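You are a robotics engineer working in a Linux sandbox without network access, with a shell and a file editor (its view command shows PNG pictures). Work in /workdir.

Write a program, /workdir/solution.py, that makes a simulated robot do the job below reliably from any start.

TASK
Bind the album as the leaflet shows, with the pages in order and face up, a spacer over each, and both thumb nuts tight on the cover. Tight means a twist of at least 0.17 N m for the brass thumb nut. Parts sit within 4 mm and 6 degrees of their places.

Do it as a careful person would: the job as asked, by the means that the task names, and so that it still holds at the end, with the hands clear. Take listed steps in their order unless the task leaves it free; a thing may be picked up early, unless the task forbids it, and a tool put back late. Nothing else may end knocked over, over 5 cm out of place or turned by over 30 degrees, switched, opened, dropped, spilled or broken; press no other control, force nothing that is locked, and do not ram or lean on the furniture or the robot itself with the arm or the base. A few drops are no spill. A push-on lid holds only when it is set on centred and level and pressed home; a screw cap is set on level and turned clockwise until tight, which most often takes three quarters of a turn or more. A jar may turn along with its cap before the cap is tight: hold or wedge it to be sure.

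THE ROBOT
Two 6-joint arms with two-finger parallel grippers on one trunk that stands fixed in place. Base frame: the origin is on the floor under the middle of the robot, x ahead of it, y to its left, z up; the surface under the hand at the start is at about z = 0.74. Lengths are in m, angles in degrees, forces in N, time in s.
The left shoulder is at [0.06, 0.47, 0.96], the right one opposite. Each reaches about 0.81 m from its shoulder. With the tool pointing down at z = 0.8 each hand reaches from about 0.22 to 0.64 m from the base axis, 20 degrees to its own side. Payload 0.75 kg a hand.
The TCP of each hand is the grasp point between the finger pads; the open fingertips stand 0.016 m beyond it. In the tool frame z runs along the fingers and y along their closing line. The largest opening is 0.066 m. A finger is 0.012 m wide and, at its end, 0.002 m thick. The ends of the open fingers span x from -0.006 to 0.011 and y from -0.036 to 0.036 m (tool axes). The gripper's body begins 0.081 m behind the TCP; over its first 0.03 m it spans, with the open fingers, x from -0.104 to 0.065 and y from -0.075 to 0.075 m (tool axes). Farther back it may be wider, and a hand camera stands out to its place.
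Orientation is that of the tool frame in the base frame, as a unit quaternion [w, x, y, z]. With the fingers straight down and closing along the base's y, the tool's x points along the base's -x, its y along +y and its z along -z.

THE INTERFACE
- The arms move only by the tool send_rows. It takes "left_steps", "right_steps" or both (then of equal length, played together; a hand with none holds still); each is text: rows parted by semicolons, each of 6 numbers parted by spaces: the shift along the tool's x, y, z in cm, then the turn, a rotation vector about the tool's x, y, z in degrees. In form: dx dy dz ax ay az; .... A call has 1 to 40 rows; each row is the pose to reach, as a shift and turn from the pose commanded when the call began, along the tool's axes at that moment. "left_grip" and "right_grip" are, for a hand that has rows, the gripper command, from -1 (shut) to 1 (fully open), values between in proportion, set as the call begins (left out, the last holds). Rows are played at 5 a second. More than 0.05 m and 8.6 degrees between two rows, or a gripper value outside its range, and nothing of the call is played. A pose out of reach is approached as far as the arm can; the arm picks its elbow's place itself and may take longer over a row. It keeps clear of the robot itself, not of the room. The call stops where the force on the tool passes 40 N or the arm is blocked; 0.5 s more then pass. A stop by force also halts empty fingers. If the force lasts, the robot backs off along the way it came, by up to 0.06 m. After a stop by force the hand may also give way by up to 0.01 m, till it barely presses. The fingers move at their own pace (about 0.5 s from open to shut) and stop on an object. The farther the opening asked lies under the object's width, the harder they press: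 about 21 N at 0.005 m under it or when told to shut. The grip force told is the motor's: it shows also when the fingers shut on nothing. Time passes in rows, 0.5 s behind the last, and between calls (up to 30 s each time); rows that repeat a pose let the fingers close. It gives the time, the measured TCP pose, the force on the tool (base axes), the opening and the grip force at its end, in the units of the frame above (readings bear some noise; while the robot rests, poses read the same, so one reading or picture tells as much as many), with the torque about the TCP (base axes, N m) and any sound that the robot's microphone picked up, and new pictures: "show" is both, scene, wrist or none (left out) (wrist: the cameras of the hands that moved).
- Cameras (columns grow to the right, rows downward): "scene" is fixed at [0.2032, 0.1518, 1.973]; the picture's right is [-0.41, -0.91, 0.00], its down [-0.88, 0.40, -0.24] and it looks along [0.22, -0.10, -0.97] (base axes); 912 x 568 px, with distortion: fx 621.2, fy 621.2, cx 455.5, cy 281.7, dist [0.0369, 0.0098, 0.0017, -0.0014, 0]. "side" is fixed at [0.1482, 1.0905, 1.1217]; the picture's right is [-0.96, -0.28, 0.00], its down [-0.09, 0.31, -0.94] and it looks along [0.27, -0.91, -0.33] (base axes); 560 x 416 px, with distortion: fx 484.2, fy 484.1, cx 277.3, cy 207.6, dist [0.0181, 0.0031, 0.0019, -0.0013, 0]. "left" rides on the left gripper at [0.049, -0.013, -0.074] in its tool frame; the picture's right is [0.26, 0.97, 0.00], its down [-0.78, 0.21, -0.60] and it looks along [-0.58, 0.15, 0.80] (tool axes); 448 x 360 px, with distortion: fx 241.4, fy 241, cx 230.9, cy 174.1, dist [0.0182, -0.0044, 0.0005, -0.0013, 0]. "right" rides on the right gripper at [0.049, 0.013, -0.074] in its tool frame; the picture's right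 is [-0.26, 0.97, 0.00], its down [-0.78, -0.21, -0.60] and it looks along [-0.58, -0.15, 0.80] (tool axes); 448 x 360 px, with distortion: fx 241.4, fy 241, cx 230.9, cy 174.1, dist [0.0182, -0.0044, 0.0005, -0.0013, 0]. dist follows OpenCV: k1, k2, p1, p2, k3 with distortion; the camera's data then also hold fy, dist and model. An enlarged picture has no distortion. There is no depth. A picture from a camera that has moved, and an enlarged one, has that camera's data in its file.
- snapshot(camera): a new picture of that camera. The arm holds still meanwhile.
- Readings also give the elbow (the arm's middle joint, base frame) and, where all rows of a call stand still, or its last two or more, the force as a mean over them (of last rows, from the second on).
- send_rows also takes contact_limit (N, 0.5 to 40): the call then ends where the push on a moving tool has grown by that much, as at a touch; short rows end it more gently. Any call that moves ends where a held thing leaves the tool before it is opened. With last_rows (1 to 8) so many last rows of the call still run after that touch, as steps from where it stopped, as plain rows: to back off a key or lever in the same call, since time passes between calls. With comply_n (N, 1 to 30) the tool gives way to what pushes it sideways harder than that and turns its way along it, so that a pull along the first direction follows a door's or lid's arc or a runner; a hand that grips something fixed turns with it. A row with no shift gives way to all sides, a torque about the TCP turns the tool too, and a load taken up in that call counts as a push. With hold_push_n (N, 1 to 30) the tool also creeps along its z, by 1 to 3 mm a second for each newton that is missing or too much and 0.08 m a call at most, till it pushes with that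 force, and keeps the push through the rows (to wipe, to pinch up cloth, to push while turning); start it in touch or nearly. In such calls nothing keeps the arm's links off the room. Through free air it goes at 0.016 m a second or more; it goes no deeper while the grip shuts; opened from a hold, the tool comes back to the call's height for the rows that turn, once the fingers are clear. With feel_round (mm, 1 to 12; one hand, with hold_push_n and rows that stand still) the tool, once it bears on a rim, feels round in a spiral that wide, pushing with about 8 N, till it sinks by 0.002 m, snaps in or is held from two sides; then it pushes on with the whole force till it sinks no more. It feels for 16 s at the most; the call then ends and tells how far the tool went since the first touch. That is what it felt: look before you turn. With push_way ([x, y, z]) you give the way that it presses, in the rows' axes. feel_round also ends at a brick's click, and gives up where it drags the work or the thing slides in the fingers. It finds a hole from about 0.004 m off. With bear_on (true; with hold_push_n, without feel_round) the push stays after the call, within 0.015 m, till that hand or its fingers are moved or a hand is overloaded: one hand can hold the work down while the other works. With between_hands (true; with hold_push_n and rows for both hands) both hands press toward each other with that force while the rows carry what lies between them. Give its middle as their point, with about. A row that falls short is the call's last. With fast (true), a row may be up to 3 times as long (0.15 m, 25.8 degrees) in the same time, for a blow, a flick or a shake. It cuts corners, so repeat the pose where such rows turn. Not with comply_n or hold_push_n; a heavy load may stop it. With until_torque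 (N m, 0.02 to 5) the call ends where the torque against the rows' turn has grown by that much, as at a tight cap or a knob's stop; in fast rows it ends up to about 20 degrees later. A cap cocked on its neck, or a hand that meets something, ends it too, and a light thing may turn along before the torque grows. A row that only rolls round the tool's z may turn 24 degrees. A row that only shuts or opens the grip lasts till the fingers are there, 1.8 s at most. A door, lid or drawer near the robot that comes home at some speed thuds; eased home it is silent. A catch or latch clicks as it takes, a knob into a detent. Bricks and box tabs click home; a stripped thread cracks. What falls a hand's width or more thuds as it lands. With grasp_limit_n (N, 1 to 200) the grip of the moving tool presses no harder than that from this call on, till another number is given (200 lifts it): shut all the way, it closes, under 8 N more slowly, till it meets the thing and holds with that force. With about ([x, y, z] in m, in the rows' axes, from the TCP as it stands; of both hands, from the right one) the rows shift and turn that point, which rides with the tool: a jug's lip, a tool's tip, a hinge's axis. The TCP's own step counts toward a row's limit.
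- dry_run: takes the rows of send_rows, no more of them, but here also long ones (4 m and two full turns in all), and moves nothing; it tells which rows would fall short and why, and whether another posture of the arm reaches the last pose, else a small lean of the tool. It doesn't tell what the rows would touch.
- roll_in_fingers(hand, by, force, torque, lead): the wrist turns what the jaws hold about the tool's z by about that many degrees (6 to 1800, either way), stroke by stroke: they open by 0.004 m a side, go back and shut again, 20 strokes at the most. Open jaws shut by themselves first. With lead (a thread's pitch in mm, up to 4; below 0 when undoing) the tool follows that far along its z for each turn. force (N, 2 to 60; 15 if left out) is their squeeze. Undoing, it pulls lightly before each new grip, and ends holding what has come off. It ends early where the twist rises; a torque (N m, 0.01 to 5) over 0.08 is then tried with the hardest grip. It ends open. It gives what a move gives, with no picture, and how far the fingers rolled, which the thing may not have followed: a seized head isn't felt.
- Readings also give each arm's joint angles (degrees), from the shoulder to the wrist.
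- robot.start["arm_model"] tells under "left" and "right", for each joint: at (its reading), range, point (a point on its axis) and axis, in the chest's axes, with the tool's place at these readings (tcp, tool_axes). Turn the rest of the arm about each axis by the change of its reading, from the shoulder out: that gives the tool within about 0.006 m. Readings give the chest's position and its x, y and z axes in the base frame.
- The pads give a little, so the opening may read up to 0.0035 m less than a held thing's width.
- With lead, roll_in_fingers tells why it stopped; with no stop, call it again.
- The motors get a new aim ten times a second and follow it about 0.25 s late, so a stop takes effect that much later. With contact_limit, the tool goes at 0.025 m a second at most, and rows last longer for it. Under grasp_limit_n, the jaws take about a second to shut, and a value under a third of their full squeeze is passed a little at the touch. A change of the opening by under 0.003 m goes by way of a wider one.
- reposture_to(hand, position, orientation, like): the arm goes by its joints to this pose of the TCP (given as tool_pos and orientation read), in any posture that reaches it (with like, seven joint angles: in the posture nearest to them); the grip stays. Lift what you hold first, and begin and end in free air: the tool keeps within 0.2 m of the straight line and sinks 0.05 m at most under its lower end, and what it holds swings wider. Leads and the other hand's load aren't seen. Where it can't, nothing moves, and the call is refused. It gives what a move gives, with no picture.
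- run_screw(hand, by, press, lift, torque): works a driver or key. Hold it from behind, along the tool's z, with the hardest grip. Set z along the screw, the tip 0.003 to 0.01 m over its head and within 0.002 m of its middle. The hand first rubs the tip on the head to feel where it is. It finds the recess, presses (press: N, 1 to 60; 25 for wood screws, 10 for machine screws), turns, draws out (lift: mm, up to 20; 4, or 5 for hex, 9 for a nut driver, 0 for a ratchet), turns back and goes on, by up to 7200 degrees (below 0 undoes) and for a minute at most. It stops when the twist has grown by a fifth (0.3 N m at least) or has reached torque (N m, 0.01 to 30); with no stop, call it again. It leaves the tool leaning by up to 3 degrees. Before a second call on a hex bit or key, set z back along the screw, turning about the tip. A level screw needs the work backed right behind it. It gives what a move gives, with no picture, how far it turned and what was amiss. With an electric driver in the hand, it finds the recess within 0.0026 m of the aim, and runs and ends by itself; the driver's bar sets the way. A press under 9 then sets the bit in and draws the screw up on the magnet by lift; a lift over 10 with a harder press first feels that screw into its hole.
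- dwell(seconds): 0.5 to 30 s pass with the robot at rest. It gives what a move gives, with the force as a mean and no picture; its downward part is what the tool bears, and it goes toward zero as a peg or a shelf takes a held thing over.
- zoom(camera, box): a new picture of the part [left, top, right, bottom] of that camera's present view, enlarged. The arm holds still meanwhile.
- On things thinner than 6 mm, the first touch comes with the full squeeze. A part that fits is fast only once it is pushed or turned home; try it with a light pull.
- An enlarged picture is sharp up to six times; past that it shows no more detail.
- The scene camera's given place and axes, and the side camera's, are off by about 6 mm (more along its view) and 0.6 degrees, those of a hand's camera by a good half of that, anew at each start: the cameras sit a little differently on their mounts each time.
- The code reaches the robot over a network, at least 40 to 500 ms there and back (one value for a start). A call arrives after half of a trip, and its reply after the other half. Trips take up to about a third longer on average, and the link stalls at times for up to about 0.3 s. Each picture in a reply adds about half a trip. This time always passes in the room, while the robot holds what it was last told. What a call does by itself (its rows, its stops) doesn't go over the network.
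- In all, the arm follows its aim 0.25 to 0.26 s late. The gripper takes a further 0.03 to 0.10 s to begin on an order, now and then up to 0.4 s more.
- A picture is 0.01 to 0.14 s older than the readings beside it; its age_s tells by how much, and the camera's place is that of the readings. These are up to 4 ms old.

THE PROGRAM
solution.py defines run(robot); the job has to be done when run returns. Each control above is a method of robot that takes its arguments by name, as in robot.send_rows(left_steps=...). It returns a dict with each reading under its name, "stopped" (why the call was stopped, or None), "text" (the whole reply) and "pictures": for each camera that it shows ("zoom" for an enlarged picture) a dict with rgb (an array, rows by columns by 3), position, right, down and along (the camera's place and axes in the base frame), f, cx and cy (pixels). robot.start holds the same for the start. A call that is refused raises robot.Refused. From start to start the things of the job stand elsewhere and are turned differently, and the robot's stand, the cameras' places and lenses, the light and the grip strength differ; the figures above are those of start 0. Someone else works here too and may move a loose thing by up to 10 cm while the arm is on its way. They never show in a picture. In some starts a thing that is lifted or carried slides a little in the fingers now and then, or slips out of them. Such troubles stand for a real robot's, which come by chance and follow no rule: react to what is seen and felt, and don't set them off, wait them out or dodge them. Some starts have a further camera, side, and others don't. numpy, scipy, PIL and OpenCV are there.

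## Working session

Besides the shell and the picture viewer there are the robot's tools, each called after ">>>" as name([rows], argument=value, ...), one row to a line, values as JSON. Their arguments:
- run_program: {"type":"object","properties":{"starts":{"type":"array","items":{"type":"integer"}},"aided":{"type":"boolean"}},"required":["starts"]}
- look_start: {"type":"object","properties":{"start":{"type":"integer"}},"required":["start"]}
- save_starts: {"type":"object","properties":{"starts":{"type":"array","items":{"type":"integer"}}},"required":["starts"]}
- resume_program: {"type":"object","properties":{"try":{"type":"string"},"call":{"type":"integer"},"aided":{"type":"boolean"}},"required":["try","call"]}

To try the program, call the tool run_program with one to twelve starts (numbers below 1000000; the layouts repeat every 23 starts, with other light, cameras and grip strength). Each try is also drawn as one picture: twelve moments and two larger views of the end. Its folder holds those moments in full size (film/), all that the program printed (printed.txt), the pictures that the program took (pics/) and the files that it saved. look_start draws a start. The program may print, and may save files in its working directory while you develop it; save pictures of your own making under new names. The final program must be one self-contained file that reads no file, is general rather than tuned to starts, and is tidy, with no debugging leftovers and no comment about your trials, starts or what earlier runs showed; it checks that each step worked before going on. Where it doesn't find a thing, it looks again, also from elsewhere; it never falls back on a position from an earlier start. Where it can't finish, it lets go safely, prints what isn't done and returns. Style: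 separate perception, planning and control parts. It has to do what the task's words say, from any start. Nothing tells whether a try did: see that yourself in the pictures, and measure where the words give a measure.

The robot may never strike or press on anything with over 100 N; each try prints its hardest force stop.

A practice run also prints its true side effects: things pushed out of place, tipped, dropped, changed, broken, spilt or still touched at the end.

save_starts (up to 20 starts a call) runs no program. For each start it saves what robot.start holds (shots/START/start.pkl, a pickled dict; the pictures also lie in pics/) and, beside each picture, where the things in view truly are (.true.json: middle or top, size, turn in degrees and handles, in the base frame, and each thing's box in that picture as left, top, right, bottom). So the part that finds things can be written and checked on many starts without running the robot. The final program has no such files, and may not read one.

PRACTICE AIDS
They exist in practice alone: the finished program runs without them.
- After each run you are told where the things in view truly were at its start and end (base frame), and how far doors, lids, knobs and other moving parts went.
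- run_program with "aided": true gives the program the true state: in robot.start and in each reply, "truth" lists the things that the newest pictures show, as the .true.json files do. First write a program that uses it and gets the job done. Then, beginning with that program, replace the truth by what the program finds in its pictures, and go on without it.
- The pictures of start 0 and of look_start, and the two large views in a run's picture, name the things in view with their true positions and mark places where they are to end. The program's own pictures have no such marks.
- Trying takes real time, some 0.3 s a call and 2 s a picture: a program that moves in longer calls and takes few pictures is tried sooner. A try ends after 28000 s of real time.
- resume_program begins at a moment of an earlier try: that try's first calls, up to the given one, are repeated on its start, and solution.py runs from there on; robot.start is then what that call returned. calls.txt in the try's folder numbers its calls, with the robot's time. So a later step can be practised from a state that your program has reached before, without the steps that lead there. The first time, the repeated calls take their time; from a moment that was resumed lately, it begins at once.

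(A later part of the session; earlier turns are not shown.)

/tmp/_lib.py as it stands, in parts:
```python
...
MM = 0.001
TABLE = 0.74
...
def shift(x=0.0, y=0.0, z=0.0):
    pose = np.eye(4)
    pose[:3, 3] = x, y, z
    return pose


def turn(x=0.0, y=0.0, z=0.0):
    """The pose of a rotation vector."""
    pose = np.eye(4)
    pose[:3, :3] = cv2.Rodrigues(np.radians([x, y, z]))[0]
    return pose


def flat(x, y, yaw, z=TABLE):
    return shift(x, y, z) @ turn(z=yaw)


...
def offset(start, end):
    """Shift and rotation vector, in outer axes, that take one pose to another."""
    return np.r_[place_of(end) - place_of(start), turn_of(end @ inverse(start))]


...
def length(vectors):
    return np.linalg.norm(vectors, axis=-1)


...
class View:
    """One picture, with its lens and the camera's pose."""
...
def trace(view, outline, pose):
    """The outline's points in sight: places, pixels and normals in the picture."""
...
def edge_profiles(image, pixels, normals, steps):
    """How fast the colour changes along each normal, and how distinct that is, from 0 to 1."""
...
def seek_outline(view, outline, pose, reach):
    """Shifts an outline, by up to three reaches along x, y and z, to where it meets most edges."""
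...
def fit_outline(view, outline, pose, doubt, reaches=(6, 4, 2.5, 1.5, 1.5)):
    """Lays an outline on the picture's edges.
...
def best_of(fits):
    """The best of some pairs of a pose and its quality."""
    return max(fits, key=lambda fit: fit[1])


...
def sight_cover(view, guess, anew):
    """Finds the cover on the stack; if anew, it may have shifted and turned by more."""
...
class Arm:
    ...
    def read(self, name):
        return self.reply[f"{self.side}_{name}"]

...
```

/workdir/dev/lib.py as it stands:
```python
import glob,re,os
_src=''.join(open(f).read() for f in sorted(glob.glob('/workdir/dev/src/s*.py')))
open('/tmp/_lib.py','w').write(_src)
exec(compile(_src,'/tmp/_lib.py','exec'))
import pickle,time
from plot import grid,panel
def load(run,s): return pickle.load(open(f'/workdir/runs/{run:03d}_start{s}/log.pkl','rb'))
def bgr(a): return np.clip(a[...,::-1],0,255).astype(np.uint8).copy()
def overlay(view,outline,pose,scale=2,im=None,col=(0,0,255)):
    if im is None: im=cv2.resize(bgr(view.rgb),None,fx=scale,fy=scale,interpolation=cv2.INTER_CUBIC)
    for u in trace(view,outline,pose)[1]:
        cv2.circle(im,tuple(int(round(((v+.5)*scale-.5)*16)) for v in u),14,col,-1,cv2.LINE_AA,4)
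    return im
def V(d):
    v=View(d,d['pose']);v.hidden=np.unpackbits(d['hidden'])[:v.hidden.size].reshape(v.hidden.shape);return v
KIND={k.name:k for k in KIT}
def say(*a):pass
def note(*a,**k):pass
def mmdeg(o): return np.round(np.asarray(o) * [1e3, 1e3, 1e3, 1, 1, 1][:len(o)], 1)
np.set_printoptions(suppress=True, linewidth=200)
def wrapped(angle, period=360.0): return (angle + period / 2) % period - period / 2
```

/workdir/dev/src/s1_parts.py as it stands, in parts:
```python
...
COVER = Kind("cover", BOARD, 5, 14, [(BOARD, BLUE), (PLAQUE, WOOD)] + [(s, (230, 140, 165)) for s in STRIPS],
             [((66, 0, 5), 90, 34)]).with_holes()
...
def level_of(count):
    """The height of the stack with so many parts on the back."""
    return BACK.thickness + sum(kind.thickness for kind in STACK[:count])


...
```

View /tmp/a.png

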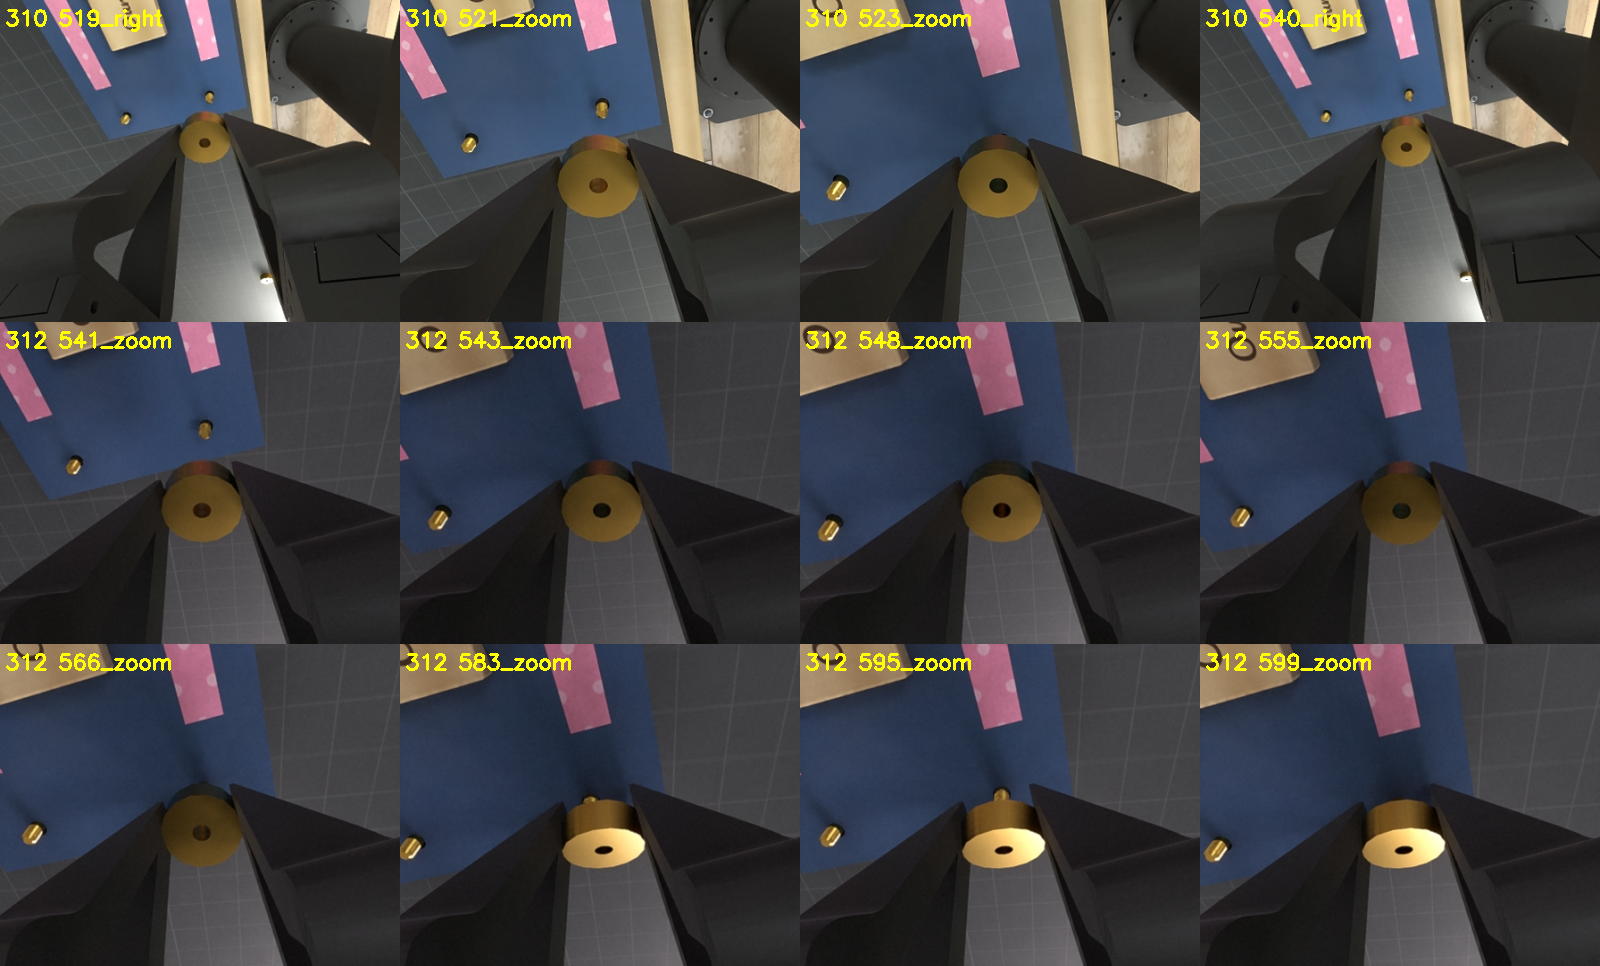

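```bash
cd /workdir/dev; cat > j10.py <<'E'
import glob,re,numpy as np
A=[];B=[]
for f in sorted(glob.glob('/workdir/runs/04[3-9]*/say.txt')+glob.glob('/workdir/runs/05*/say.txt')):
    ls=open(f).read().split('\n')
    for p,l in zip(ls,ls[1:]):
        m=re.match(r'\[(\d+)\] cover share ([\d.]+) (.*)',l)
        if m: (A if 'held nut' in p else B).append((float(m[2]),f.split('/')[3],int(m[1]),m[3]))
for v in (A,B):
    print(len(v),np.percentile([x[0] for x in v],[0,1,5,25,50]).round(2))
    for x in sorted(v)[:14]: print('  ',x)
E
python j10.py; python - <<'E'
import sys;sys.path.insert(0,'/workdir/dev')
from lib import *
import json
out=[]
for n in ('521','523','542','544','548'):
    j=json.load(open(f'/workdir/runs/059_start310/pics/{n}_zoom.json'));j['rgb']=cv2.imread(f'/workdir/runs/059_start310/pics/{n}_zoom.png')[...,::-1]
    v=View(j);g=flat(0.335,-0.186,-89,TABLE+level_of(10));best=None
    fits=[]
    for dx,dy,dz in itertools.product((-8,0,8),(-8,0,8),(-4,0,4)):
        p=seek_outline(v,COVER.outline,shift(dx*MM,dy*MM,dz*MM)@g,(6*MM,6*MM,2*MM));fits.append(fit_outline(v,COVER.outline,p,(4*MM,4*MM,4*MM,3,3,3),(8,6,4,2.5,1.5,1.5)))
    p,s=best_of(fits);print(n,s,len(trace(v,COVER.outline,p)[0]));out.append(overlay(v,COVER.outline,p,520/v.size[0]))
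out.append(0*out[0]);cv2.imwrite('/tmp/a.png',np.vstack([np.hstack(out[:3]),np.hstack(out[3:])]))
E
```

```text
532 [0.47 0.51 0.57 0.64 0.7 ]
   (0.47, '052_start138', 403, '[ 0.4  1.4 -0.8  0.1 -0.   0.2]')
   (0.47, '053_start158', 430, '[-0.8  0.6  0.4  0.  -0.1  1.1]')
   (0.48, '056_start213', 473, '[ 0.1  1.5 -0.6 -0.   0.1  0.5]')
   (0.5, '056_start220', 598, '[-0.3  0.8 -0.2  0.2 -0.1 -0.2]')
   (0.51, '047_start112', 590, '[ 0.3  0.3  0.1  0.  -0.1 -0.8]')
   (0.51, '047_start113', 527, '[ 0.   0.4  0.2 -0.  -0.1 -0.4]')
   (0.51, '048_start132', 453, '[-0.8  0.1  0.6  0.1 -0.1  0.5]')
   (0.51, '053_start147', 529, '[-0.6  0.4  0.8 -0.  -0.1  0.6]')
   (0.52, '047_start114', 419, '[ 0.1  0.3 -0.8  0.1 -0.  -0.1]')
   (0.52, '052_start137', 438, '[-0.1 -0.1  0.2 -0.1  0.1  0.6]')
   (0.53, '043_start54', 464, '[-0.4 -0.6 -0.1 -0.  -0.1  1.8]')
   (0.55, '044_start60', 449, '[-1.   0.2 -0.7 -0.  -0.   0.3]')
   (0.55, '047_start114', 409, '[-0.4 -0.2  0.8 -0.1  0.1 -0.2]')
   (0.55, '048_start127', 424, '[ 0.  -0.2 -0.1  0.   0.  -0.2]')
492 [0.32 0.4  0.67 0.73 0.76]
   (0.32, '043_start50', 613, '[ 81.2  14.2  -0.5   0.    0.  -29.6]')
   (0.33, '053_start148', 716, '[ -1.1  -6.1   1.4  -0.    0.  -11.4]')
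   (0.34, '043_start50', 618, '[-8.6 -4.2 -3.3  0.1 -0.   0.1]')
   (0.36, '043_start50', 598, '[-0.4  5.3 -2.   0.1 -0.   1.3]')
   (0.38, '043_start50', 603, '[-8.7 -3.8 -3.6  0.1 -0.1 -0.3]')
   (0.4, '043_start50', 608, '[ 86.7  14.4   2.2   0.   -0.1 -28.3]')
   (0.62, '043_start41', 591, '[ 0.1  3.2  1.6 -0.1 -0.1  1. ]')
   (0.64, '047_start114', 500, '[ 0.7  1.8  0.8  0.1 -0.3  1.6]')
   (0.64, '051_start151', 583, '[-1.8  2.2  0.6  0.1 -0.2 -0. ]')
   (0.65, '043_start46', 663, '[ 1.2 -0.4  2.   0.  -0.4  0.8]')
   (0.65, '047_start122', 452, '[ 1.9  0.4  1.1 -0.   0.1 -0.7]')
   (0.65, '056_start221', 636, '[ 2.3 -0.3  1.4  0.  -0.3 -1.7]')
   (0.66, '044_start57', 595, '[-0.7  1.1 -1.1  0.1 -0.2  0.2]')
   (0.66, '044_start60', 436, '[-0.5  2.8 -1.   0.1 -0.  -0.4]')
521 0.56875 161
523 0.5409836065573771 122
542 0.6211180124223602 161
544 0.488 125
548 0.35507246376811596 138
```

View /tmp/a.png

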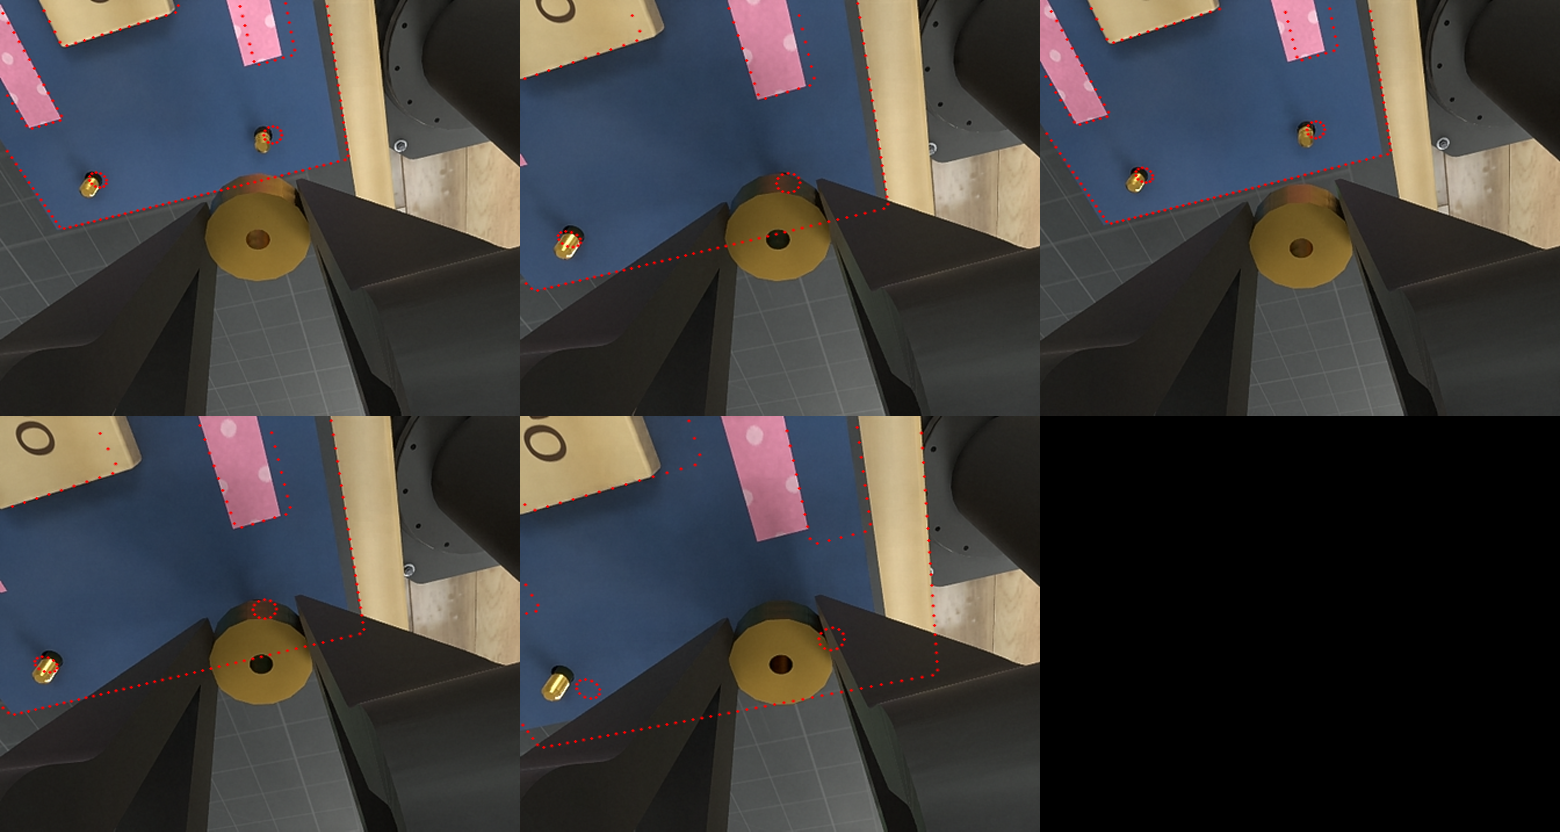

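```bash
cd /workdir/dev; cat > j11.py <<'E'
from lib import *
out=[]
for r,s,c in ((52,138,403),(53,158,430),(56,213,473),(56,220,598),(47,112,590),(47,113,527)):
    n=0
    for t,d in load(r,s):
        if t=='call': n+=1
        if t=='cover' and n==c:
            v=V(d['view']);p=d['pose'];pts,px,nm=trace(v,COVER.outline,p)
            ch,sh=edge_profiles(cv2.GaussianBlur(v.rgb,(0,0),.8),px,nm,np.arange(-1,1.1,.5))
            sc=520/v.size[0];im=cv2.resize(bgr(v.rgb*1.4),None,fx=sc,fy=sc)
            for u,k in zip(px,sh.max(1)): cv2.circle(im,tuple(int(x*sc) for x in u),2,(0,255,0) if k>.3 else (0,0,255),-1)
            out.append(im[:416,:520]);print(v.size)
cv2.imwrite('/tmp/a.png',np.vstack([np.hstack(out[:3]),np.hstack(out[3:])]))
E
python j11.py
```

```text
[448 358]
[448 358]
[448 358]
[448 358]
[448 358]
[448 358]
```

View /tmp/a.png

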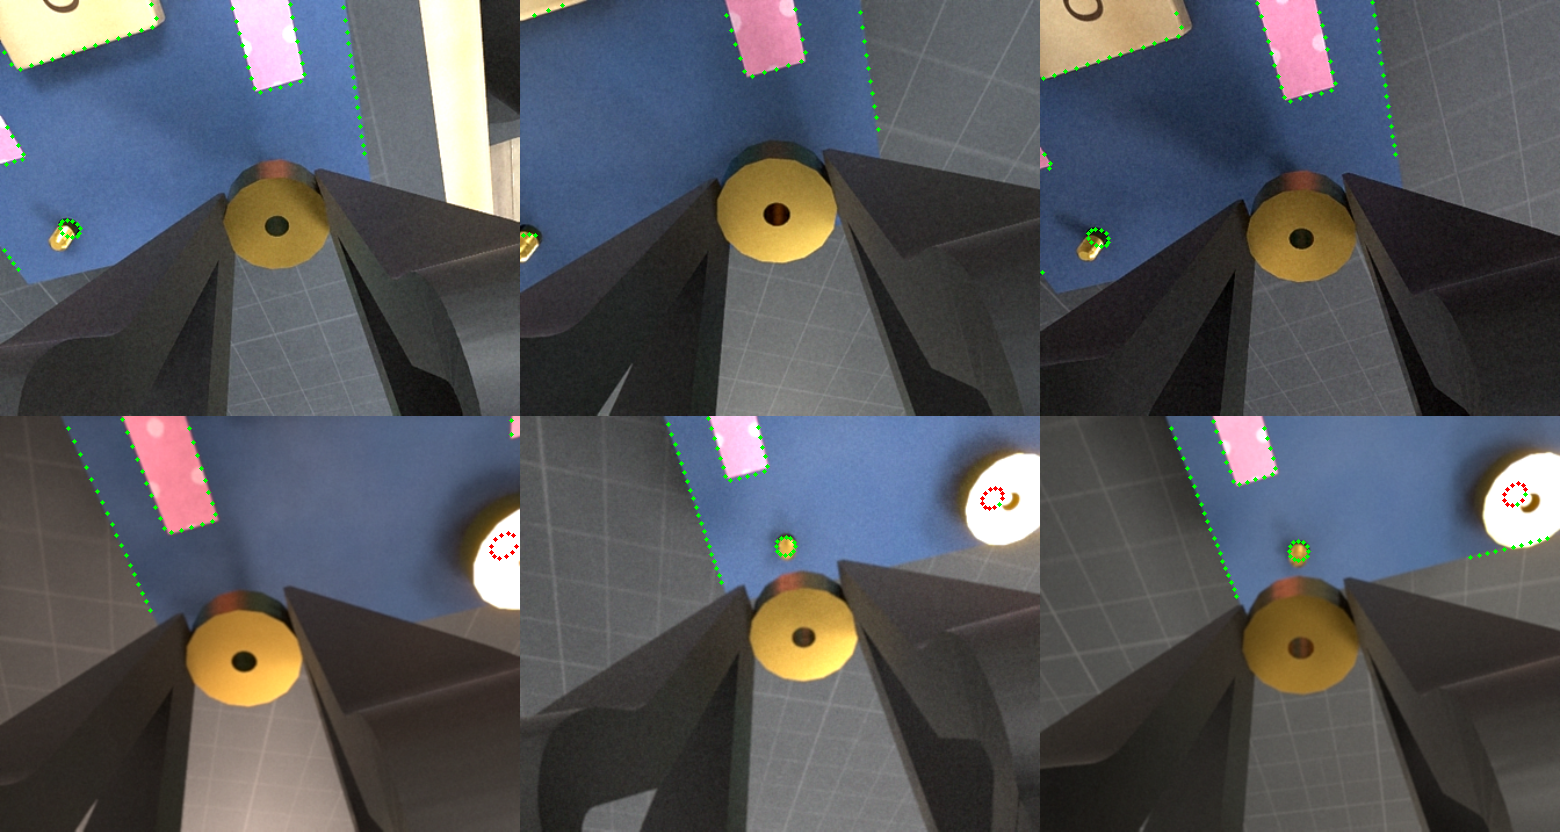

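```bash
cd /workdir/dev; cat > j12.py <<'E'
from lib import *
import glob
rng=np.random.default_rng(0);W=[];N=[]
for f in sorted(glob.glob('/workdir/runs/05[236]*/log.pkl')):
    prev=None
    for t,d in pickle.load(open(f,'rb')):
        if t=='cover' and prev=='nut' and rng.random()<.6:
            v=V(d['view']);a=rng.uniform(0,6.28);r=rng.uniform(.008,.04)
            g=shift(r*np.cos(a),r*np.sin(a))@d['pose']@turn(z=rng.uniform(-10,10))
            p,s=sight_cover(v,g,False)
            if length(offset(p,d['pose'])[:2])>2*MM: W.append(s)
        prev=t
print('wrong',len(W),np.percentile(W,[50,75,90,95,99,100]).round(2))
for f in sorted(glob.glob('/workdir/runs/04[3-9]*/say.txt')+glob.glob('/workdir/runs/05*/say.txt')):
    for l in open(f):
        m=re.match(r'\[(\d+)\] held nut share ([\d.]+) (.*)',l)
        if m: N.append((float(m[2]),f.split('/')[3],int(m[1]),m[3]))
print(len(N),np.percentile([x[0] for x in N],[0,1,5,25,50]).round(2))
for x in sorted(N)[:22]: print(x)
import collections
c=collections.Counter()
for f in sorted(glob.glob('/workdir/runs/04[3-9]*/say.txt')+glob.glob('/workdir/runs/05*/say.txt')):
    for part in open(f).read().split('post share')[1:]:
        c[part.count('plunged')]+=1
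print(c)
E
python j12.py
```

```text
wrong 133 [0.21 0.3  0.37 0.42 0.54 0.55]
533 [0.24 0.64 0.95 1.   1.  ]
(0.24, '048_start127', 434, '[-0.4 -0.3 -1.5 -0.  -0.  -0. ]')
(0.51, '053_start157', 587, '[ 0.1  0.9 -0.9 -0.   0.  -0. ]')
(0.58, '047_start120', 577, '[ 0.   0.2 -1.5 -0.   0.   0. ]')
(0.59, '053_start157', 567, '[ 0.2  0.5 -2.4 -0.  -0.  -0. ]')
(0.64, '053_start157', 579, '[ 0.  0. -0. -0.  0. -0.]')
(0.64, '053_start162', 526, '[ 0.1 -0.3  0.5  0.   0.   0. ]')
(0.65, '053_start162', 523, '[ 0.9 -2.1  2.9  0.   0.  -0. ]')
(0.66, '053_start157', 569, '[ 0.1  0.6 -1.2 -0.   0.  -0. ]')
(0.67, '053_start157', 589, '[-0.2 -1.   0.9 -0.   0.  -0. ]')
(0.67, '053_start157', 592, '[-0.  -0.   0.1 -0.   0.  -0. ]')
(0.68, '053_start157', 577, '[-0.  0.  0. -0.  0. -0.]')
(0.71, '053_start147', 649, '[ 0.2  1.1 -1.5 -0.   0.  -0. ]')
(0.71, '053_start162', 528, '[ 0.1 -0.1  0.2  0.   0.  -0. ]')
(0.72, '048_start127', 430, '[ 0.7 -1.3  2.   0.   0.   0. ]')
(0.72, '052_start139', 499, '[ 0.2 -0.7  0.8  0.   0.   0. ]')
(0.74, '053_start152', 531, '[ 0.1 -0.2 -5.2 -0.   0.   0. ]')
(0.75, '047_start112', 601, '[ 0.5 -1.3  1.7  0.   0.  -0. ]')
(0.76, '053_start147', 657, '[ 0.1  0.3 -0.3 -0.   0.   0. ]')
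(0.78, '047_start120', 566, '[-1.3  2.6 -1.3 -0.   0.   0. ]')
(0.8, '053_start147', 635, '[ 0.   0.1 -1.7 -0.   0.  -0. ]')
(0.8, '053_start147', 651, '[-0.1 -0.9  1.1 -0.   0.   0. ]')
(0.82, '047_start120', 568, '[ 0.   0.1 -0.1 -0.   0.  -0. ]')
Counter({1: 162, 2: 3, 3: 3, 0: 2, 4: 1})
```

>>> run_program(starts=[313,314,315,316,317,318,319,320,321,322,323,324], aided=false)

```text
start 313: the program ran to its end; ended at 1535 s after 608 calls; force stops 0; side effects: none; picture: runs/060_start313/film.png
truly, at the start (base frame, m): album back middle [0.48, -0.039, 0.777], turned 89.0 degrees; orange album page middle [0.361, 0.153, 0.745], turned -104.0 degrees; album spacer middle [0.483, -0.199, 0.744], turned 177.0 degrees; green album page middle [0.391, -0.266, 0.745], turned -84.0 degrees; album spacer middle [0.629, -0.064, 0.744], turned -21.0 degrees; purple album page middle [0.679, 0.396, 0.745], turned 115.0 degrees; album spacer middle [0.632, -0.193, 0.744], turned 114.0 degrees; yellow album page middle [0.398, 0.365, 0.745], turned -79.0 degrees; album spacer middle [0.543, -0.354, 0.744], turned -123.0 degrees; pink album page middle [0.522, 0.171, 0.745], turned 85.0 degrees; album spacer middle [0.667, -0.445, 0.744], turned 80.0 degrees; album cover middle [0.388, -0.485, 0.747], turned -9.0 degrees; brass thumb nut middle [0.312, 0.015, 0.746], turned 165.0 degrees; brass thumb nut middle [0.309, -0.032, 0.746], turned -1.0 degrees
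truly, at the end (base frame, m): album back middle [0.378, -0.259, 0.777], turned -89.0 degrees; orange album page middle [0.378, -0.265, 0.75], turned -89.0 degrees; album spacer middle [0.377, -0.196, 0.751], turned 91.0 degrees; green album page middle [0.378, -0.265, 0.761], turned -89.0 degrees; album spacer middle [0.377, -0.197, 0.795], turned 90.0 degrees; purple album page middle [0.377, -0.266, 0.772], turned -89.0 degrees; album spacer middle [0.376, -0.197, 0.784], turned -90.0 degrees; yellow album page middle [0.377, -0.266, 0.783], turned -89.0 degrees; album spacer middle [0.377, -0.197, 0.762], turned 91.0 degrees; pink album page middle [0.376, -0.265, 0.794], turned -90.0 degrees; album spacer middle [0.376, -0.197, 0.773], turned -89.0 degrees; album cover middle [0.378, -0.259, 0.807], turned -89.0 degrees; brass thumb nut middle [0.409, -0.197, 0.811], turned 119.0 degrees; brass thumb nut middle [0.345, -0.198, 0.811], turned -32.0 degrees
The album is bound.

start 314: the program ran to its end; ended at 2047 s after 760 calls; force stops 0; side effects: none; picture: runs/060_start314/film.png
truly, at the start (base frame, m): album back middle [0.49, 0.082, 0.777], turned -85.0 degrees; orange album page middle [0.429, 0.304, 0.745], turned 87.0 degrees; album spacer middle [0.625, 0.069, 0.744], turned 160.0 degrees; green album page middle [0.356, -0.095, 0.745], turned 164.0 degrees; album spacer middle [0.518, -0.127, 0.744], turned -61.0 degrees; purple album page middle [0.59, 0.532, 0.745], turned -102.0 degrees; album spacer middle [0.632, -0.141, 0.744], turned 32.0 degrees; yellow album page middle [0.363, 0.503, 0.745], turned -84.0 degrees; album spacer middle [0.564, -0.359, 0.744], turned -89.0 degrees; pink album page middle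 [0.599, 0.328, 0.745], turned -176.0 degrees; album spacer middle [0.552, -0.292, 0.744], turned -76.0 degrees; album cover middle [0.366, -0.32, 0.747], turned -77.0 degrees; brass thumb nut middle [0.595, -0.027, 0.746], turned -153.0 degrees; brass thumb nut middle [0.619, 0.191, 0.746], turned -113.0 degrees
truly, at the end (base frame, m): album back middle [0.514, -0.275, 0.777], turned -54.0 degrees; orange album page middle [0.518, -0.28, 0.75], turned -53.0 degrees; album spacer middle [0.477, -0.225, 0.795], turned 127.0 degrees; green album page middle [0.518, -0.281, 0.761], turned -54.0 degrees; album spacer middle [0.477, -0.225, 0.773], turned 126.0 degrees; purple album page middle [0.517, -0.279, 0.772], turned -54.0 degrees; album spacer middle [0.477, -0.225, 0.784], turned -53.0 degrees; yellow album page middle [0.518, -0.281, 0.783], turned -54.0 degrees; album spacer middle [0.477, -0.225, 0.751], turned 127.0 degrees; pink album page middle [0.518, -0.279, 0.794], turned -53.0 degrees; album spacer middle [0.477, -0.225, 0.762], turned 126.0 degrees; album cover middle [0.514, -0.275, 0.807], turned -53.0 degrees; brass thumb nut middle [0.451, -0.244, 0.811], turned -166.0 degrees; brass thumb nut middle [0.503, -0.206, 0.811], turned -119.0 degrees
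While threading the orange page: the orange page does not lie on the stack
While threading the spacer: the left arm was stopped in row 3 (left hand): the held thing left the tool; the commanded pose is now the measured one
While threading the spacer: the left arm was stopped in row 11 (left hand): the held thing left the tool; the commanded pose is now the measured one
The album is bound.

start 315: the program ran to its end; ended at 1650 s after 702 calls; force stops 0; side effects: none; picture: runs/060_start315/film.png
truly, at the start (base frame, m): album back middle [0.492, 0.068, 0.777], turned -177.0 degrees; orange album page middle [0.349, 0.315, 0.745], turned -94.0 degrees; album spacer middle [0.47, 0.173, 0.744], turned 108.0 degrees; green album page middle [0.353, -0.094, 0.745], turned -92.0 degrees; album spacer middle [0.353, 0.072, 0.744], turned -13.0 degrees; purple album page middle [0.496, 0.459, 0.745], turned 94.0 degrees; album spacer middle [0.64, -0.09, 0.744], turned -116.0 degrees; yellow album page middle [0.304, 0.521, 0.745], turned -88.0 degrees; album spacer middle [0.576, -0.195, 0.744], turned 139.0 degrees; pink album page middle [0.52, 0.286, 0.745], turned -167.0 degrees; album spacer middle [0.502, -0.325, 0.744], turned -109.0 degrees; album cover middle [0.308, -0.289, 0.747], turned -90.0 degrees; brass thumb nut middle [0.367, 0.189, 0.746], turned 4.0 degrees; brass thumb nut middle [0.272, 0.061, 0.746], turned -3.0 degrees
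truly, at the end (base frame, m): album back middle [0.423, -0.287, 0.777], turned -87.0 degrees; orange album page middle [0.425, -0.294, 0.75], turned -87.0 degrees; album spacer middle [0.42, -0.225, 0.795], turned -87.0 degrees; green album page middle [0.423, -0.293, 0.761], turned -87.0 degrees; album spacer middle [0.42, -0.225, 0.773], turned 93.0 degrees; purple album page middle [0.423, -0.293, 0.772], turned -87.0 degrees; album spacer middle [0.421, -0.225, 0.784], turned 93.0 degrees; yellow album page middle [0.424, -0.293, 0.783], turned -87.0 degrees; album spacer middle [0.42, -0.225, 0.762], turned -87.0 degrees; pink album page middle [0.424, -0.293, 0.794], turned -87.0 degrees; album spacer middle [0.421, -0.225, 0.751], turned -87.0 degrees; album cover middle [0.423, -0.287, 0.807], turned -87.0 degrees; brass thumb nut middle [0.452, -0.223, 0.811], turned -74.0 degrees; brass thumb nut middle [0.388, -0.226, 0.811], turned -71.0 degrees
The album is bound.

start 316: the program ran to its end; ended at 1646 s after 666 calls; force stops 0; side effects: none; picture: runs/060_start316/film.png
truly, at the start (base frame, m): album back middle [0.558, 0.073, 0.777], turned -106.0 degrees; orange album page middle [0.304, 0.219, 0.745], turned -87.0 degrees; album spacer middle [0.6, -0.328, 0.744], turned 104.0 degrees; green album page middle [0.308, -0.149, 0.745], turned -90.0 degrees; album spacer middle [0.626, -0.087, 0.744], turned 41.0 degrees; purple album page middle [0.554, 0.469, 0.745], turned 148.0 degrees; album spacer middle [0.439, -0.103, 0.744], turned 104.0 degrees; yellow album page middle [0.291, 0.47, 0.745], turned -94.0 degrees; album spacer middle [0.42, 0.13, 0.744], turned -27.0 degrees; pink album page middle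 [0.551, 0.275, 0.745], turned -3.0 degrees; album spacer middle [0.552, -0.191, 0.744], turned 78.0 degrees; album cover middle [0.338, -0.34, 0.747], turned -100.0 degrees; brass thumb nut middle [0.278, 0.044, 0.746], turned 136.0 degrees; brass thumb nut middle [0.409, 0.288, 0.746], turned -89.0 degrees
truly, at the end (base frame, m): album back middle [0.311, -0.204, 0.777], turned -92.0 degrees; orange album page middle [0.311, -0.21, 0.75], turned -92.0 degrees; album spacer middle [0.312, -0.142, 0.762], turned -92.0 degrees; green album page middle [0.311, -0.209, 0.761], turned -92.0 degrees; album spacer middle [0.312, -0.141, 0.784], turned -92.0 degrees; purple album page middle [0.31, -0.21, 0.772], turned -92.0 degrees; album spacer middle [0.313, -0.141, 0.751], turned -92.0 degrees; yellow album page middle [0.31, -0.21, 0.783], turned -92.0 degrees; album spacer middle [0.312, -0.141, 0.795], turned 88.0 degrees; pink album page middle [0.31, -0.21, 0.794], turned -92.0 degrees; album spacer middle [0.312, -0.141, 0.773], turned -92.0 degrees; album cover middle [0.311, -0.203, 0.807], turned -92.0 degrees; brass thumb nut middle [0.281, -0.141, 0.811], turned 52.0 degrees; brass thumb nut middle [0.345, -0.143, 0.811], turned -164.0 degrees
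While threading the green page: the right arm was stopped in row 9 (right hand): the held thing left the tool; the commanded pose is now the measured one
While threading the spacer: the right arm was stopped in row 3 (right hand): the held thing left the tool; the commanded pose is now the measured one
The album is bound.

start 317: the program ran to its end; ended at 1441 s after 646 calls; force stops 0; side effects: none; picture: runs/060_start317/film.png
truly, at the start (base frame, m): album back middle [0.459, -0.017, 0.777], turned -91.0 degrees; orange album page middle [0.376, 0.169, 0.745], turned -96.0 degrees; album spacer middle [0.534, -0.151, 0.744], turned -91.0 degrees; green album page middle [0.348, -0.235, 0.745], turned -95.0 degrees; album spacer middle [0.6, -0.493, 0.744], turned -100.0 degrees; purple album page middle [0.672, 0.403, 0.745], turned -22.0 degrees; album spacer middle [0.727, -0.244, 0.744], turned -179.0 degrees; yellow album page middle [0.351, 0.369, 0.745], turned 76.0 degrees; album spacer middle [0.547, -0.39, 0.744], turned -80.0 degrees; pink album page middle [0.526, 0.215, 0.745], turned -102.0 degrees; album spacer middle [0.583, -0.292, 0.744], turned 60.0 degrees; album cover middle [0.358, -0.457, 0.747], turned 102.0 degrees; brass thumb nut middle [0.299, -0.071, 0.746], turned 11.0 degrees; brass thumb nut middle [0.49, -0.225, 0.746], turned -144.0 degrees
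truly, at the end (base frame, m): album back middle [0.374, -0.252, 0.777], turned -84.0 degrees; orange album page middle [0.376, -0.258, 0.75], turned -83.0 degrees; album spacer middle [0.368, -0.19, 0.784], turned 96.0 degrees; green album page middle [0.374, -0.258, 0.761], turned -84.0 degrees; album spacer middle [0.367, -0.19, 0.762], turned 96.0 degrees; purple album page middle [0.374, -0.258, 0.772], turned -84.0 degrees; album spacer middle [0.368, -0.19, 0.795], turned 97.0 degrees; yellow album page middle [0.375, -0.258, 0.783], turned -84.0 degrees; album spacer middle [0.367, -0.19, 0.751], turned 97.0 degrees; pink album page middle [0.375, -0.258, 0.794], turned -84.0 degrees; album spacer middle [0.367, -0.189, 0.773], turned -84.0 degrees; album cover middle [0.374, -0.251, 0.807], turned -84.0 degrees; brass thumb nut middle [0.336, -0.194, 0.811], turned -19.0 degrees; brass thumb nut middle [0.399, -0.187, 0.811], turned -159.0 degrees
The album is bound.

start 318: the program ran to its end; ended at 1401 s after 611 calls; force stops 0; side effects: none; picture: runs/060_start318/film.png
truly, at the start (base frame, m): album back middle [0.512, 0.068, 0.777], turned 79.0 degrees; orange album page middle [0.296, 0.256, 0.745], turned -86.0 degrees; album spacer middle [0.503, -0.076, 0.744], turned -96.0 degrees; green album page middle [0.309, -0.167, 0.745], turned -89.0 degrees; album spacer middle [0.461, -0.14, 0.744], turned -102.0 degrees; purple album page middle [0.559, 0.51, 0.745], turned -102.0 degrees; album spacer middle [0.591, -0.385, 0.744], turned 110.0 degrees; yellow album page middle [0.306, 0.554, 0.745], turned 74.0 degrees; album spacer middle [0.486, -0.26, 0.744], turned -93.0 degrees; pink album page middle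 [0.508, 0.284, 0.745], turned -94.0 degrees; album spacer middle [0.472, -0.322, 0.744], turned -90.0 degrees; album cover middle [0.325, -0.357, 0.747], turned -76.0 degrees; brass thumb nut middle [0.385, 0.025, 0.746], turned -127.0 degrees; brass thumb nut middle [0.414, -0.045, 0.746], turned 177.0 degrees; album leaflet middle [0.744, -0.016, 0.873], turned -95.0 degrees
truly, at the end (base frame, m): album back middle [0.463, -0.288, 0.777], turned -72.0 degrees; orange album page middle [0.465, -0.294, 0.75], turned -72.0 degrees; album spacer middle [0.443, -0.229, 0.762], turned 108.0 degrees; green album page middle [0.465, -0.294, 0.761], turned -72.0 degrees; album spacer middle [0.444, -0.229, 0.751], turned 108.0 degrees; purple album page middle [0.464, -0.294, 0.772], turned -72.0 degrees; album spacer middle [0.443, -0.229, 0.773], turned -72.0 degrees; yellow album page middle [0.464, -0.294, 0.783], turned -73.0 degrees; album spacer middle [0.444, -0.229, 0.795], turned -71.0 degrees; pink album page middle [0.465, -0.294, 0.794], turned -72.0 degrees; album spacer middle [0.444, -0.229, 0.784], turned 108.0 degrees; album cover middle [0.463, -0.288, 0.807], turned -72.0 degrees; brass thumb nut middle [0.473, -0.219, 0.811], turned -169.0 degrees; brass thumb nut middle [0.413, -0.239, 0.811], turned 152.0 degrees
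The album is bound.

start 319: the program ran to its end; ended at 2005 s after 829 calls; force stops 0; side effects: none; picture: runs/060_start319/film.png
truly, at the start (base frame, m): album back middle [0.537, 0.092, 0.777], turned 179.0 degrees; orange album page middle [0.306, 0.253, 0.745], turned -85.0 degrees; album spacer middle [0.647, -0.168, 0.744], turned -72.0 degrees; green album page middle [0.301, -0.088, 0.745], turned -96.0 degrees; album spacer middle [0.523, -0.093, 0.744], turned -63.0 degrees; purple album page middle [0.524, 0.51, 0.745], turned -55.0 degrees; album spacer middle [0.443, -0.222, 0.744], turned 88.0 degrees; yellow album page middle [0.322, 0.448, 0.745], turned -94.0 degrees; album spacer middle [0.561, -0.443, 0.744], turned 22.0 degrees; pink album page middle [0.473, 0.273, 0.745], turned -86.0 degrees; album spacer middle [0.427, -0.316, 0.744], turned -18.0 degrees; album cover middle [0.292, -0.336, 0.747], turned -91.0 degrees; brass thumb nut middle [0.575, 0.234, 0.746], turned -16.0 degrees; brass thumb nut middle [0.435, -0.045, 0.746], turned -173.0 degrees
truly, at the end (base frame, m): album back middle [0.455, -0.261, 0.777], turned -86.0 degrees; orange album page middle [0.455, -0.267, 0.75], turned -86.0 degrees; album spacer middle [0.45, -0.2, 0.795], turned -86.0 degrees; green album page middle [0.455, -0.267, 0.761], turned -86.0 degrees; album spacer middle [0.451, -0.2, 0.784], turned 94.0 degrees; purple album page middle [0.455, -0.268, 0.772], turned -86.0 degrees; album spacer middle [0.449, -0.199, 0.762], turned 94.0 degrees; yellow album page middle [0.454, -0.268, 0.783], turned -86.0 degrees; album spacer middle [0.45, -0.199, 0.751], turned -86.0 degrees; pink album page middle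 [0.454, -0.268, 0.794], turned -86.0 degrees; album spacer middle [0.45, -0.199, 0.773], turned -86.0 degrees; album cover middle [0.454, -0.261, 0.807], turned -86.0 degrees; brass thumb nut middle [0.482, -0.197, 0.811], turned -99.0 degrees; brass thumb nut middle [0.418, -0.202, 0.811], turned 106.0 degrees
While threading the green page: the green page does not go on the posts
While threading the spacer: the right arm was stopped in row 23 (right hand): the held thing left the tool; the commanded pose is now the measured one
The album is bound.

start 320: the program ran to its end; ended at 1653 s after 640 calls; force stops 0; side effects: none; picture: runs/060_start320/film.png
truly, at the start (base frame, m): album back middle [0.428, 0.137, 0.777], turned -92.0 degrees; orange album page middle [0.255, 0.282, 0.745], turned -87.0 degrees; album spacer middle [0.409, -0.001, 0.744], turned 50.0 degrees; green album page middle [0.243, -0.107, 0.745], turned -94.0 degrees; album spacer middle [0.362, -0.157, 0.744], turned -9.0 degrees; purple album page middle [0.486, 0.513, 0.745], turned -90.0 degrees; album spacer middle [0.494, -0.058, 0.744], turned -171.0 degrees; yellow album page middle [0.262, 0.51, 0.745], turned -104.0 degrees; album spacer middle [0.567, -0.209, 0.744], turned 112.0 degrees; pink album page middle [0.417, 0.319, 0.745], turned -92.0 degrees; album spacer middle [0.525, -0.326, 0.744], turned -87.0 degrees; album cover middle [0.328, -0.322, 0.747], turned -102.0 degrees; brass thumb nut middle [0.296, 0.121, 0.746], turned 82.0 degrees; brass thumb nut middle [0.535, 0.032, 0.746], turned -109.0 degrees; album leaflet middle [0.712, 0.214, 0.873], turned -76.0 degrees
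truly, at the end (base frame, m): album back middle [0.366, -0.308, 0.777], turned -89.0 degrees; orange album page middle [0.367, -0.315, 0.75], turned -89.0 degrees; album spacer middle [0.366, -0.246, 0.784], turned -90.0 degrees; green album page middle [0.366, -0.314, 0.761], turned -89.0 degrees; album spacer middle [0.365, -0.246, 0.762], turned 91.0 degrees; purple album page middle [0.366, -0.315, 0.772], turned -89.0 degrees; album spacer middle [0.365, -0.246, 0.795], turned 91.0 degrees; yellow album page middle [0.365, -0.314, 0.783], turned -90.0 degrees; album spacer middle [0.366, -0.246, 0.773], turned -90.0 degrees; pink album page middle [0.366, -0.314, 0.794], turned -89.0 degrees; album spacer middle [0.365, -0.246, 0.751], turned 91.0 degrees; album cover middle [0.365, -0.308, 0.807], turned -90.0 degrees; brass thumb nut middle [0.333, -0.247, 0.811], turned 8.0 degrees; brass thumb nut middle [0.397, -0.246, 0.811], turned 173.0 degrees
The album is bound.

start 321: the program ran to its end; ended at 1445 s after 556 calls; force stops 0; side effects: none; picture: runs/060_start321/film.png
truly, at the start (base frame, m): album back middle [0.432, 0.03, 0.777], turned -90.0 degrees; orange album page middle [0.302, 0.216, 0.745], turned -86.0 degrees; album spacer middle [0.565, -0.034, 0.744], turned 3.0 degrees; green album page middle [0.318, -0.142, 0.745], turned -171.0 degrees; album spacer middle [0.565, -0.188, 0.744], turned -111.0 degrees; purple album page middle [0.517, 0.524, 0.745], turned -97.0 degrees; album spacer middle [0.399, -0.249, 0.744], turned -80.0 degrees; yellow album page middle [0.319, 0.494, 0.745], turned 91.0 degrees; album spacer middle [0.562, -0.27, 0.744], turned -95.0 degrees; pink album page middle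 [0.503, 0.274, 0.745], turned -39.0 degrees; album spacer middle [0.522, -0.386, 0.744], turned -11.0 degrees; album cover middle [0.305, -0.372, 0.747], turned -88.0 degrees; brass thumb nut middle [0.33, 0.013, 0.746], turned 42.0 degrees; brass thumb nut middle [0.442, -0.116, 0.746], turned -20.0 degrees; album leaflet middle [0.75, 0.033, 0.873], turned -93.0 degrees
truly, at the end (base frame, m): album back middle [0.406, -0.295, 0.777], turned -79.0 degrees; orange album page middle [0.408, -0.301, 0.75], turned -79.0 degrees; album spacer middle [0.394, -0.234, 0.795], turned -79.0 degrees; green album page middle [0.407, -0.301, 0.761], turned -79.0 degrees; album spacer middle [0.394, -0.234, 0.773], turned 101.0 degrees; purple album page middle [0.407, -0.301, 0.772], turned -79.0 degrees; album spacer middle [0.395, -0.234, 0.784], turned 101.0 degrees; yellow album page middle [0.407, -0.301, 0.783], turned -79.0 degrees; album spacer middle [0.394, -0.234, 0.762], turned 101.0 degrees; pink album page middle [0.408, -0.301, 0.794], turned -79.0 degrees; album spacer middle [0.395, -0.234, 0.751], turned 101.0 degrees; album cover middle [0.406, -0.294, 0.807], turned -79.0 degrees; brass thumb nut middle [0.28, -0.306, 0.746], turned -142.0 degrees; brass thumb nut middle [0.363, -0.24, 0.811], turned -1.0 degrees
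While threading the orange page: the nut slipped out
While fastening nut 2: there is no room to turn the nut over
While fastening nut 2: there is no room to turn the nut over
While fastening nut 2: there is no room to turn the nut over
While fastening nut 2: there is no room to turn the nut over
While fastening nut 2: there is no room to turn the nut over
While fastening nut 2: there is no room to turn the nut over
Not done: fastening nut 2, checking the nuts

start 322: the program ran to its end; ended at 1352 s after 624 calls; force stops 0; side effects: none; picture: runs/060_start322/film.png
truly, at the start (base frame, m): album back middle [0.606, 0.064, 0.777], turned -14.0 degrees; orange album page middle [0.383, 0.334, 0.745], turned -85.0 degrees; album spacer middle [0.483, -0.057, 0.744], turned -172.0 degrees; green album page middle [0.362, -0.054, 0.745], turned 100.0 degrees; album spacer middle [0.647, -0.265, 0.744], turned 130.0 degrees; purple album page middle [0.585, 0.5, 0.745], turned 74.0 degrees; album spacer middle [0.614, -0.433, 0.744], turned 30.0 degrees; yellow album page middle [0.368, 0.534, 0.745], turned -68.0 degrees; album spacer middle [0.512, -0.235, 0.744], turned 72.0 degrees; pink album page middle [0.609, 0.259, 0.745], turned -48.0 degrees; album spacer middle [0.475, -0.414, 0.744], turned -43.0 degrees; album cover middle [0.35, -0.297, 0.747], turned -90.0 degrees; brass thumb nut middle [0.446, 0.068, 0.746], turned -165.0 degrees; brass thumb nut middle [0.535, -0.153, 0.746], turned -19.0 degrees
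truly, at the end (base frame, m): album back middle [0.357, -0.262, 0.777], turned -93.0 degrees; orange album page middle [0.356, -0.268, 0.75], turned -93.0 degrees; album spacer middle [0.36, -0.2, 0.784], turned 87.0 degrees; green album page middle [0.356, -0.269, 0.761], turned -93.0 degrees; album spacer middle [0.36, -0.2, 0.795], turned -93.0 degrees; purple album page middle [0.355, -0.268, 0.772], turned -94.0 degrees; album spacer middle [0.36, -0.2, 0.773], turned -94.0 degrees; yellow album page middle [0.356, -0.268, 0.783], turned -93.0 degrees; album spacer middle [0.361, -0.2, 0.762], turned -93.0 degrees; pink album page middle [0.357, -0.268, 0.794], turned -93.0 degrees; album spacer middle [0.36, -0.2, 0.751], turned 87.0 degrees; album cover middle [0.357, -0.261, 0.807], turned -93.0 degrees; brass thumb nut middle [0.392, -0.202, 0.811], turned 134.0 degrees; brass thumb nut middle [0.328, -0.198, 0.811], turned -100.0 degrees
The album is bound.

start 323: the program ran to its end; ended at 1813 s after 683 calls; force stops 0; side effects: none; picture: runs/060_start323/film.png
truly, at the start (base frame, m): album back middle [0.481, 0.025, 0.777], turned -110.0 degrees; orange album page middle [0.316, 0.152, 0.745], turned 99.0 degrees; album spacer middle [0.47, -0.1, 0.744], turned -95.0 degrees; green album page middle [0.331, -0.167, 0.745], turned -90.0 degrees; album spacer middle [0.551, -0.184, 0.744], turned -67.0 degrees; purple album page middle [0.54, 0.465, 0.745], turned 2.0 degrees; album spacer middle [0.477, -0.253, 0.744], turned -89.0 degrees; yellow album page middle [0.291, 0.391, 0.745], turned -89.0 degrees; album spacer middle [0.51, -0.367, 0.744], turned -124.0 degrees; pink album page middle [0.463, 0.233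, 0.745], turned -98.0 degrees; album spacer middle [0.545, -0.493, 0.744], turned -83.0 degrees; album cover middle [0.3, -0.381, 0.747], turned -87.0 degrees; brass thumb nut middle [0.228, -0.158, 0.746], turned 28.0 degrees; brass thumb nut middle [0.345, -0.023, 0.746], turned -93.0 degrees
truly, at the end (base frame, m): album back middle [0.428, -0.248, 0.777], turned -62.0 degrees; orange album page middle [0.431, -0.254, 0.75], turned -62.0 degrees; album spacer middle [0.398, -0.193, 0.762], turned 117.0 degrees; green album page middle [0.431, -0.253, 0.761], turned -62.0 degrees; album spacer middle [0.399, -0.193, 0.795], turned 118.0 degrees; purple album page middle [0.43, -0.254, 0.772], turned -63.0 degrees; album spacer middle [0.399, -0.193, 0.773], turned -63.0 degrees; yellow album page middle [0.431, -0.253, 0.783], turned -62.0 degrees; album spacer middle [0.399, -0.192, 0.751], turned 118.0 degrees; pink album page middle [0.43, -0.253, 0.794], turned -62.0 degrees; album spacer middle [0.399, -0.193, 0.784], turned 118.0 degrees; album cover middle [0.427, -0.248, 0.807], turned -63.0 degrees; brass thumb nut middle [0.427, -0.178, 0.811], turned -2.0 degrees; brass thumb nut middle [0.371, -0.208, 0.811], turned -100.0 degrees
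The album is bound.

start 324: the program ran to its end; ended at 1569 s after 695 calls; force stops 0; side effects: none; picture: runs/060_start324/film.png
truly, at the start (base frame, m): album back middle [0.384, 0.013, 0.777], turned -101.0 degrees; orange album page middle [0.286, 0.199, 0.745], turned -89.0 degrees; album spacer middle [0.525, -0.14, 0.744], turned 94.0 degrees; green album page middle [0.318, -0.204, 0.745], turned -76.0 degrees; album spacer middle [0.495, -0.203, 0.744], turned -97.0 degrees; purple album page middle [0.57, 0.49, 0.745], turned 119.0 degrees; album spacer middle [0.485, -0.266, 0.744], turned -80.0 degrees; yellow album page middle [0.316, 0.431, 0.745], turned -91.0 degrees; album spacer middle [0.551, -0.077, 0.744], turned -107.0 degrees; pink album page middle [0.487, 0.223, 0.745], turned -73.0 degrees; album spacer middle [0.48, -0.394, 0.744], turned -163.0 degrees; album cover middle [0.326, -0.425, 0.747], turned 58.0 degrees; brass thumb nut middle [0.509, 0.096, 0.746], turned -37.0 degrees; brass thumb nut middle [0.281, 0.043, 0.746], turned 38.0 degrees
truly, at the end (base frame, m): album back middle [0.333, -0.224, 0.777], turned -88.0 degrees; orange album page middle [0.334, -0.23, 0.75], turned -87.0 degrees; album spacer middle [0.33, -0.162, 0.784], turned -88.0 degrees; green album page middle [0.333, -0.23, 0.761], turned -88.0 degrees; album spacer middle [0.33, -0.161, 0.773], turned 92.0 degrees; purple album page middle [0.333, -0.23, 0.772], turned -88.0 degrees; album spacer middle [0.331, -0.161, 0.762], turned 92.0 degrees; yellow album page middle [0.333, -0.23, 0.783], turned -88.0 degrees; album spacer middle [0.33, -0.161, 0.795], turned 92.0 degrees; pink album page middle [0.333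, -0.229, 0.794], turned -88.0 degrees; album spacer middle [0.331, -0.162, 0.751], turned 93.0 degrees; album cover middle [0.333, -0.223, 0.807], turned -88.0 degrees; brass thumb nut middle [0.362, -0.16, 0.811], turned -102.0 degrees; brass thumb nut middle [0.299, -0.163, 0.811], turned -64.0 degrees
While checking the nuts: the nut is not on its post
The album is bound.
```

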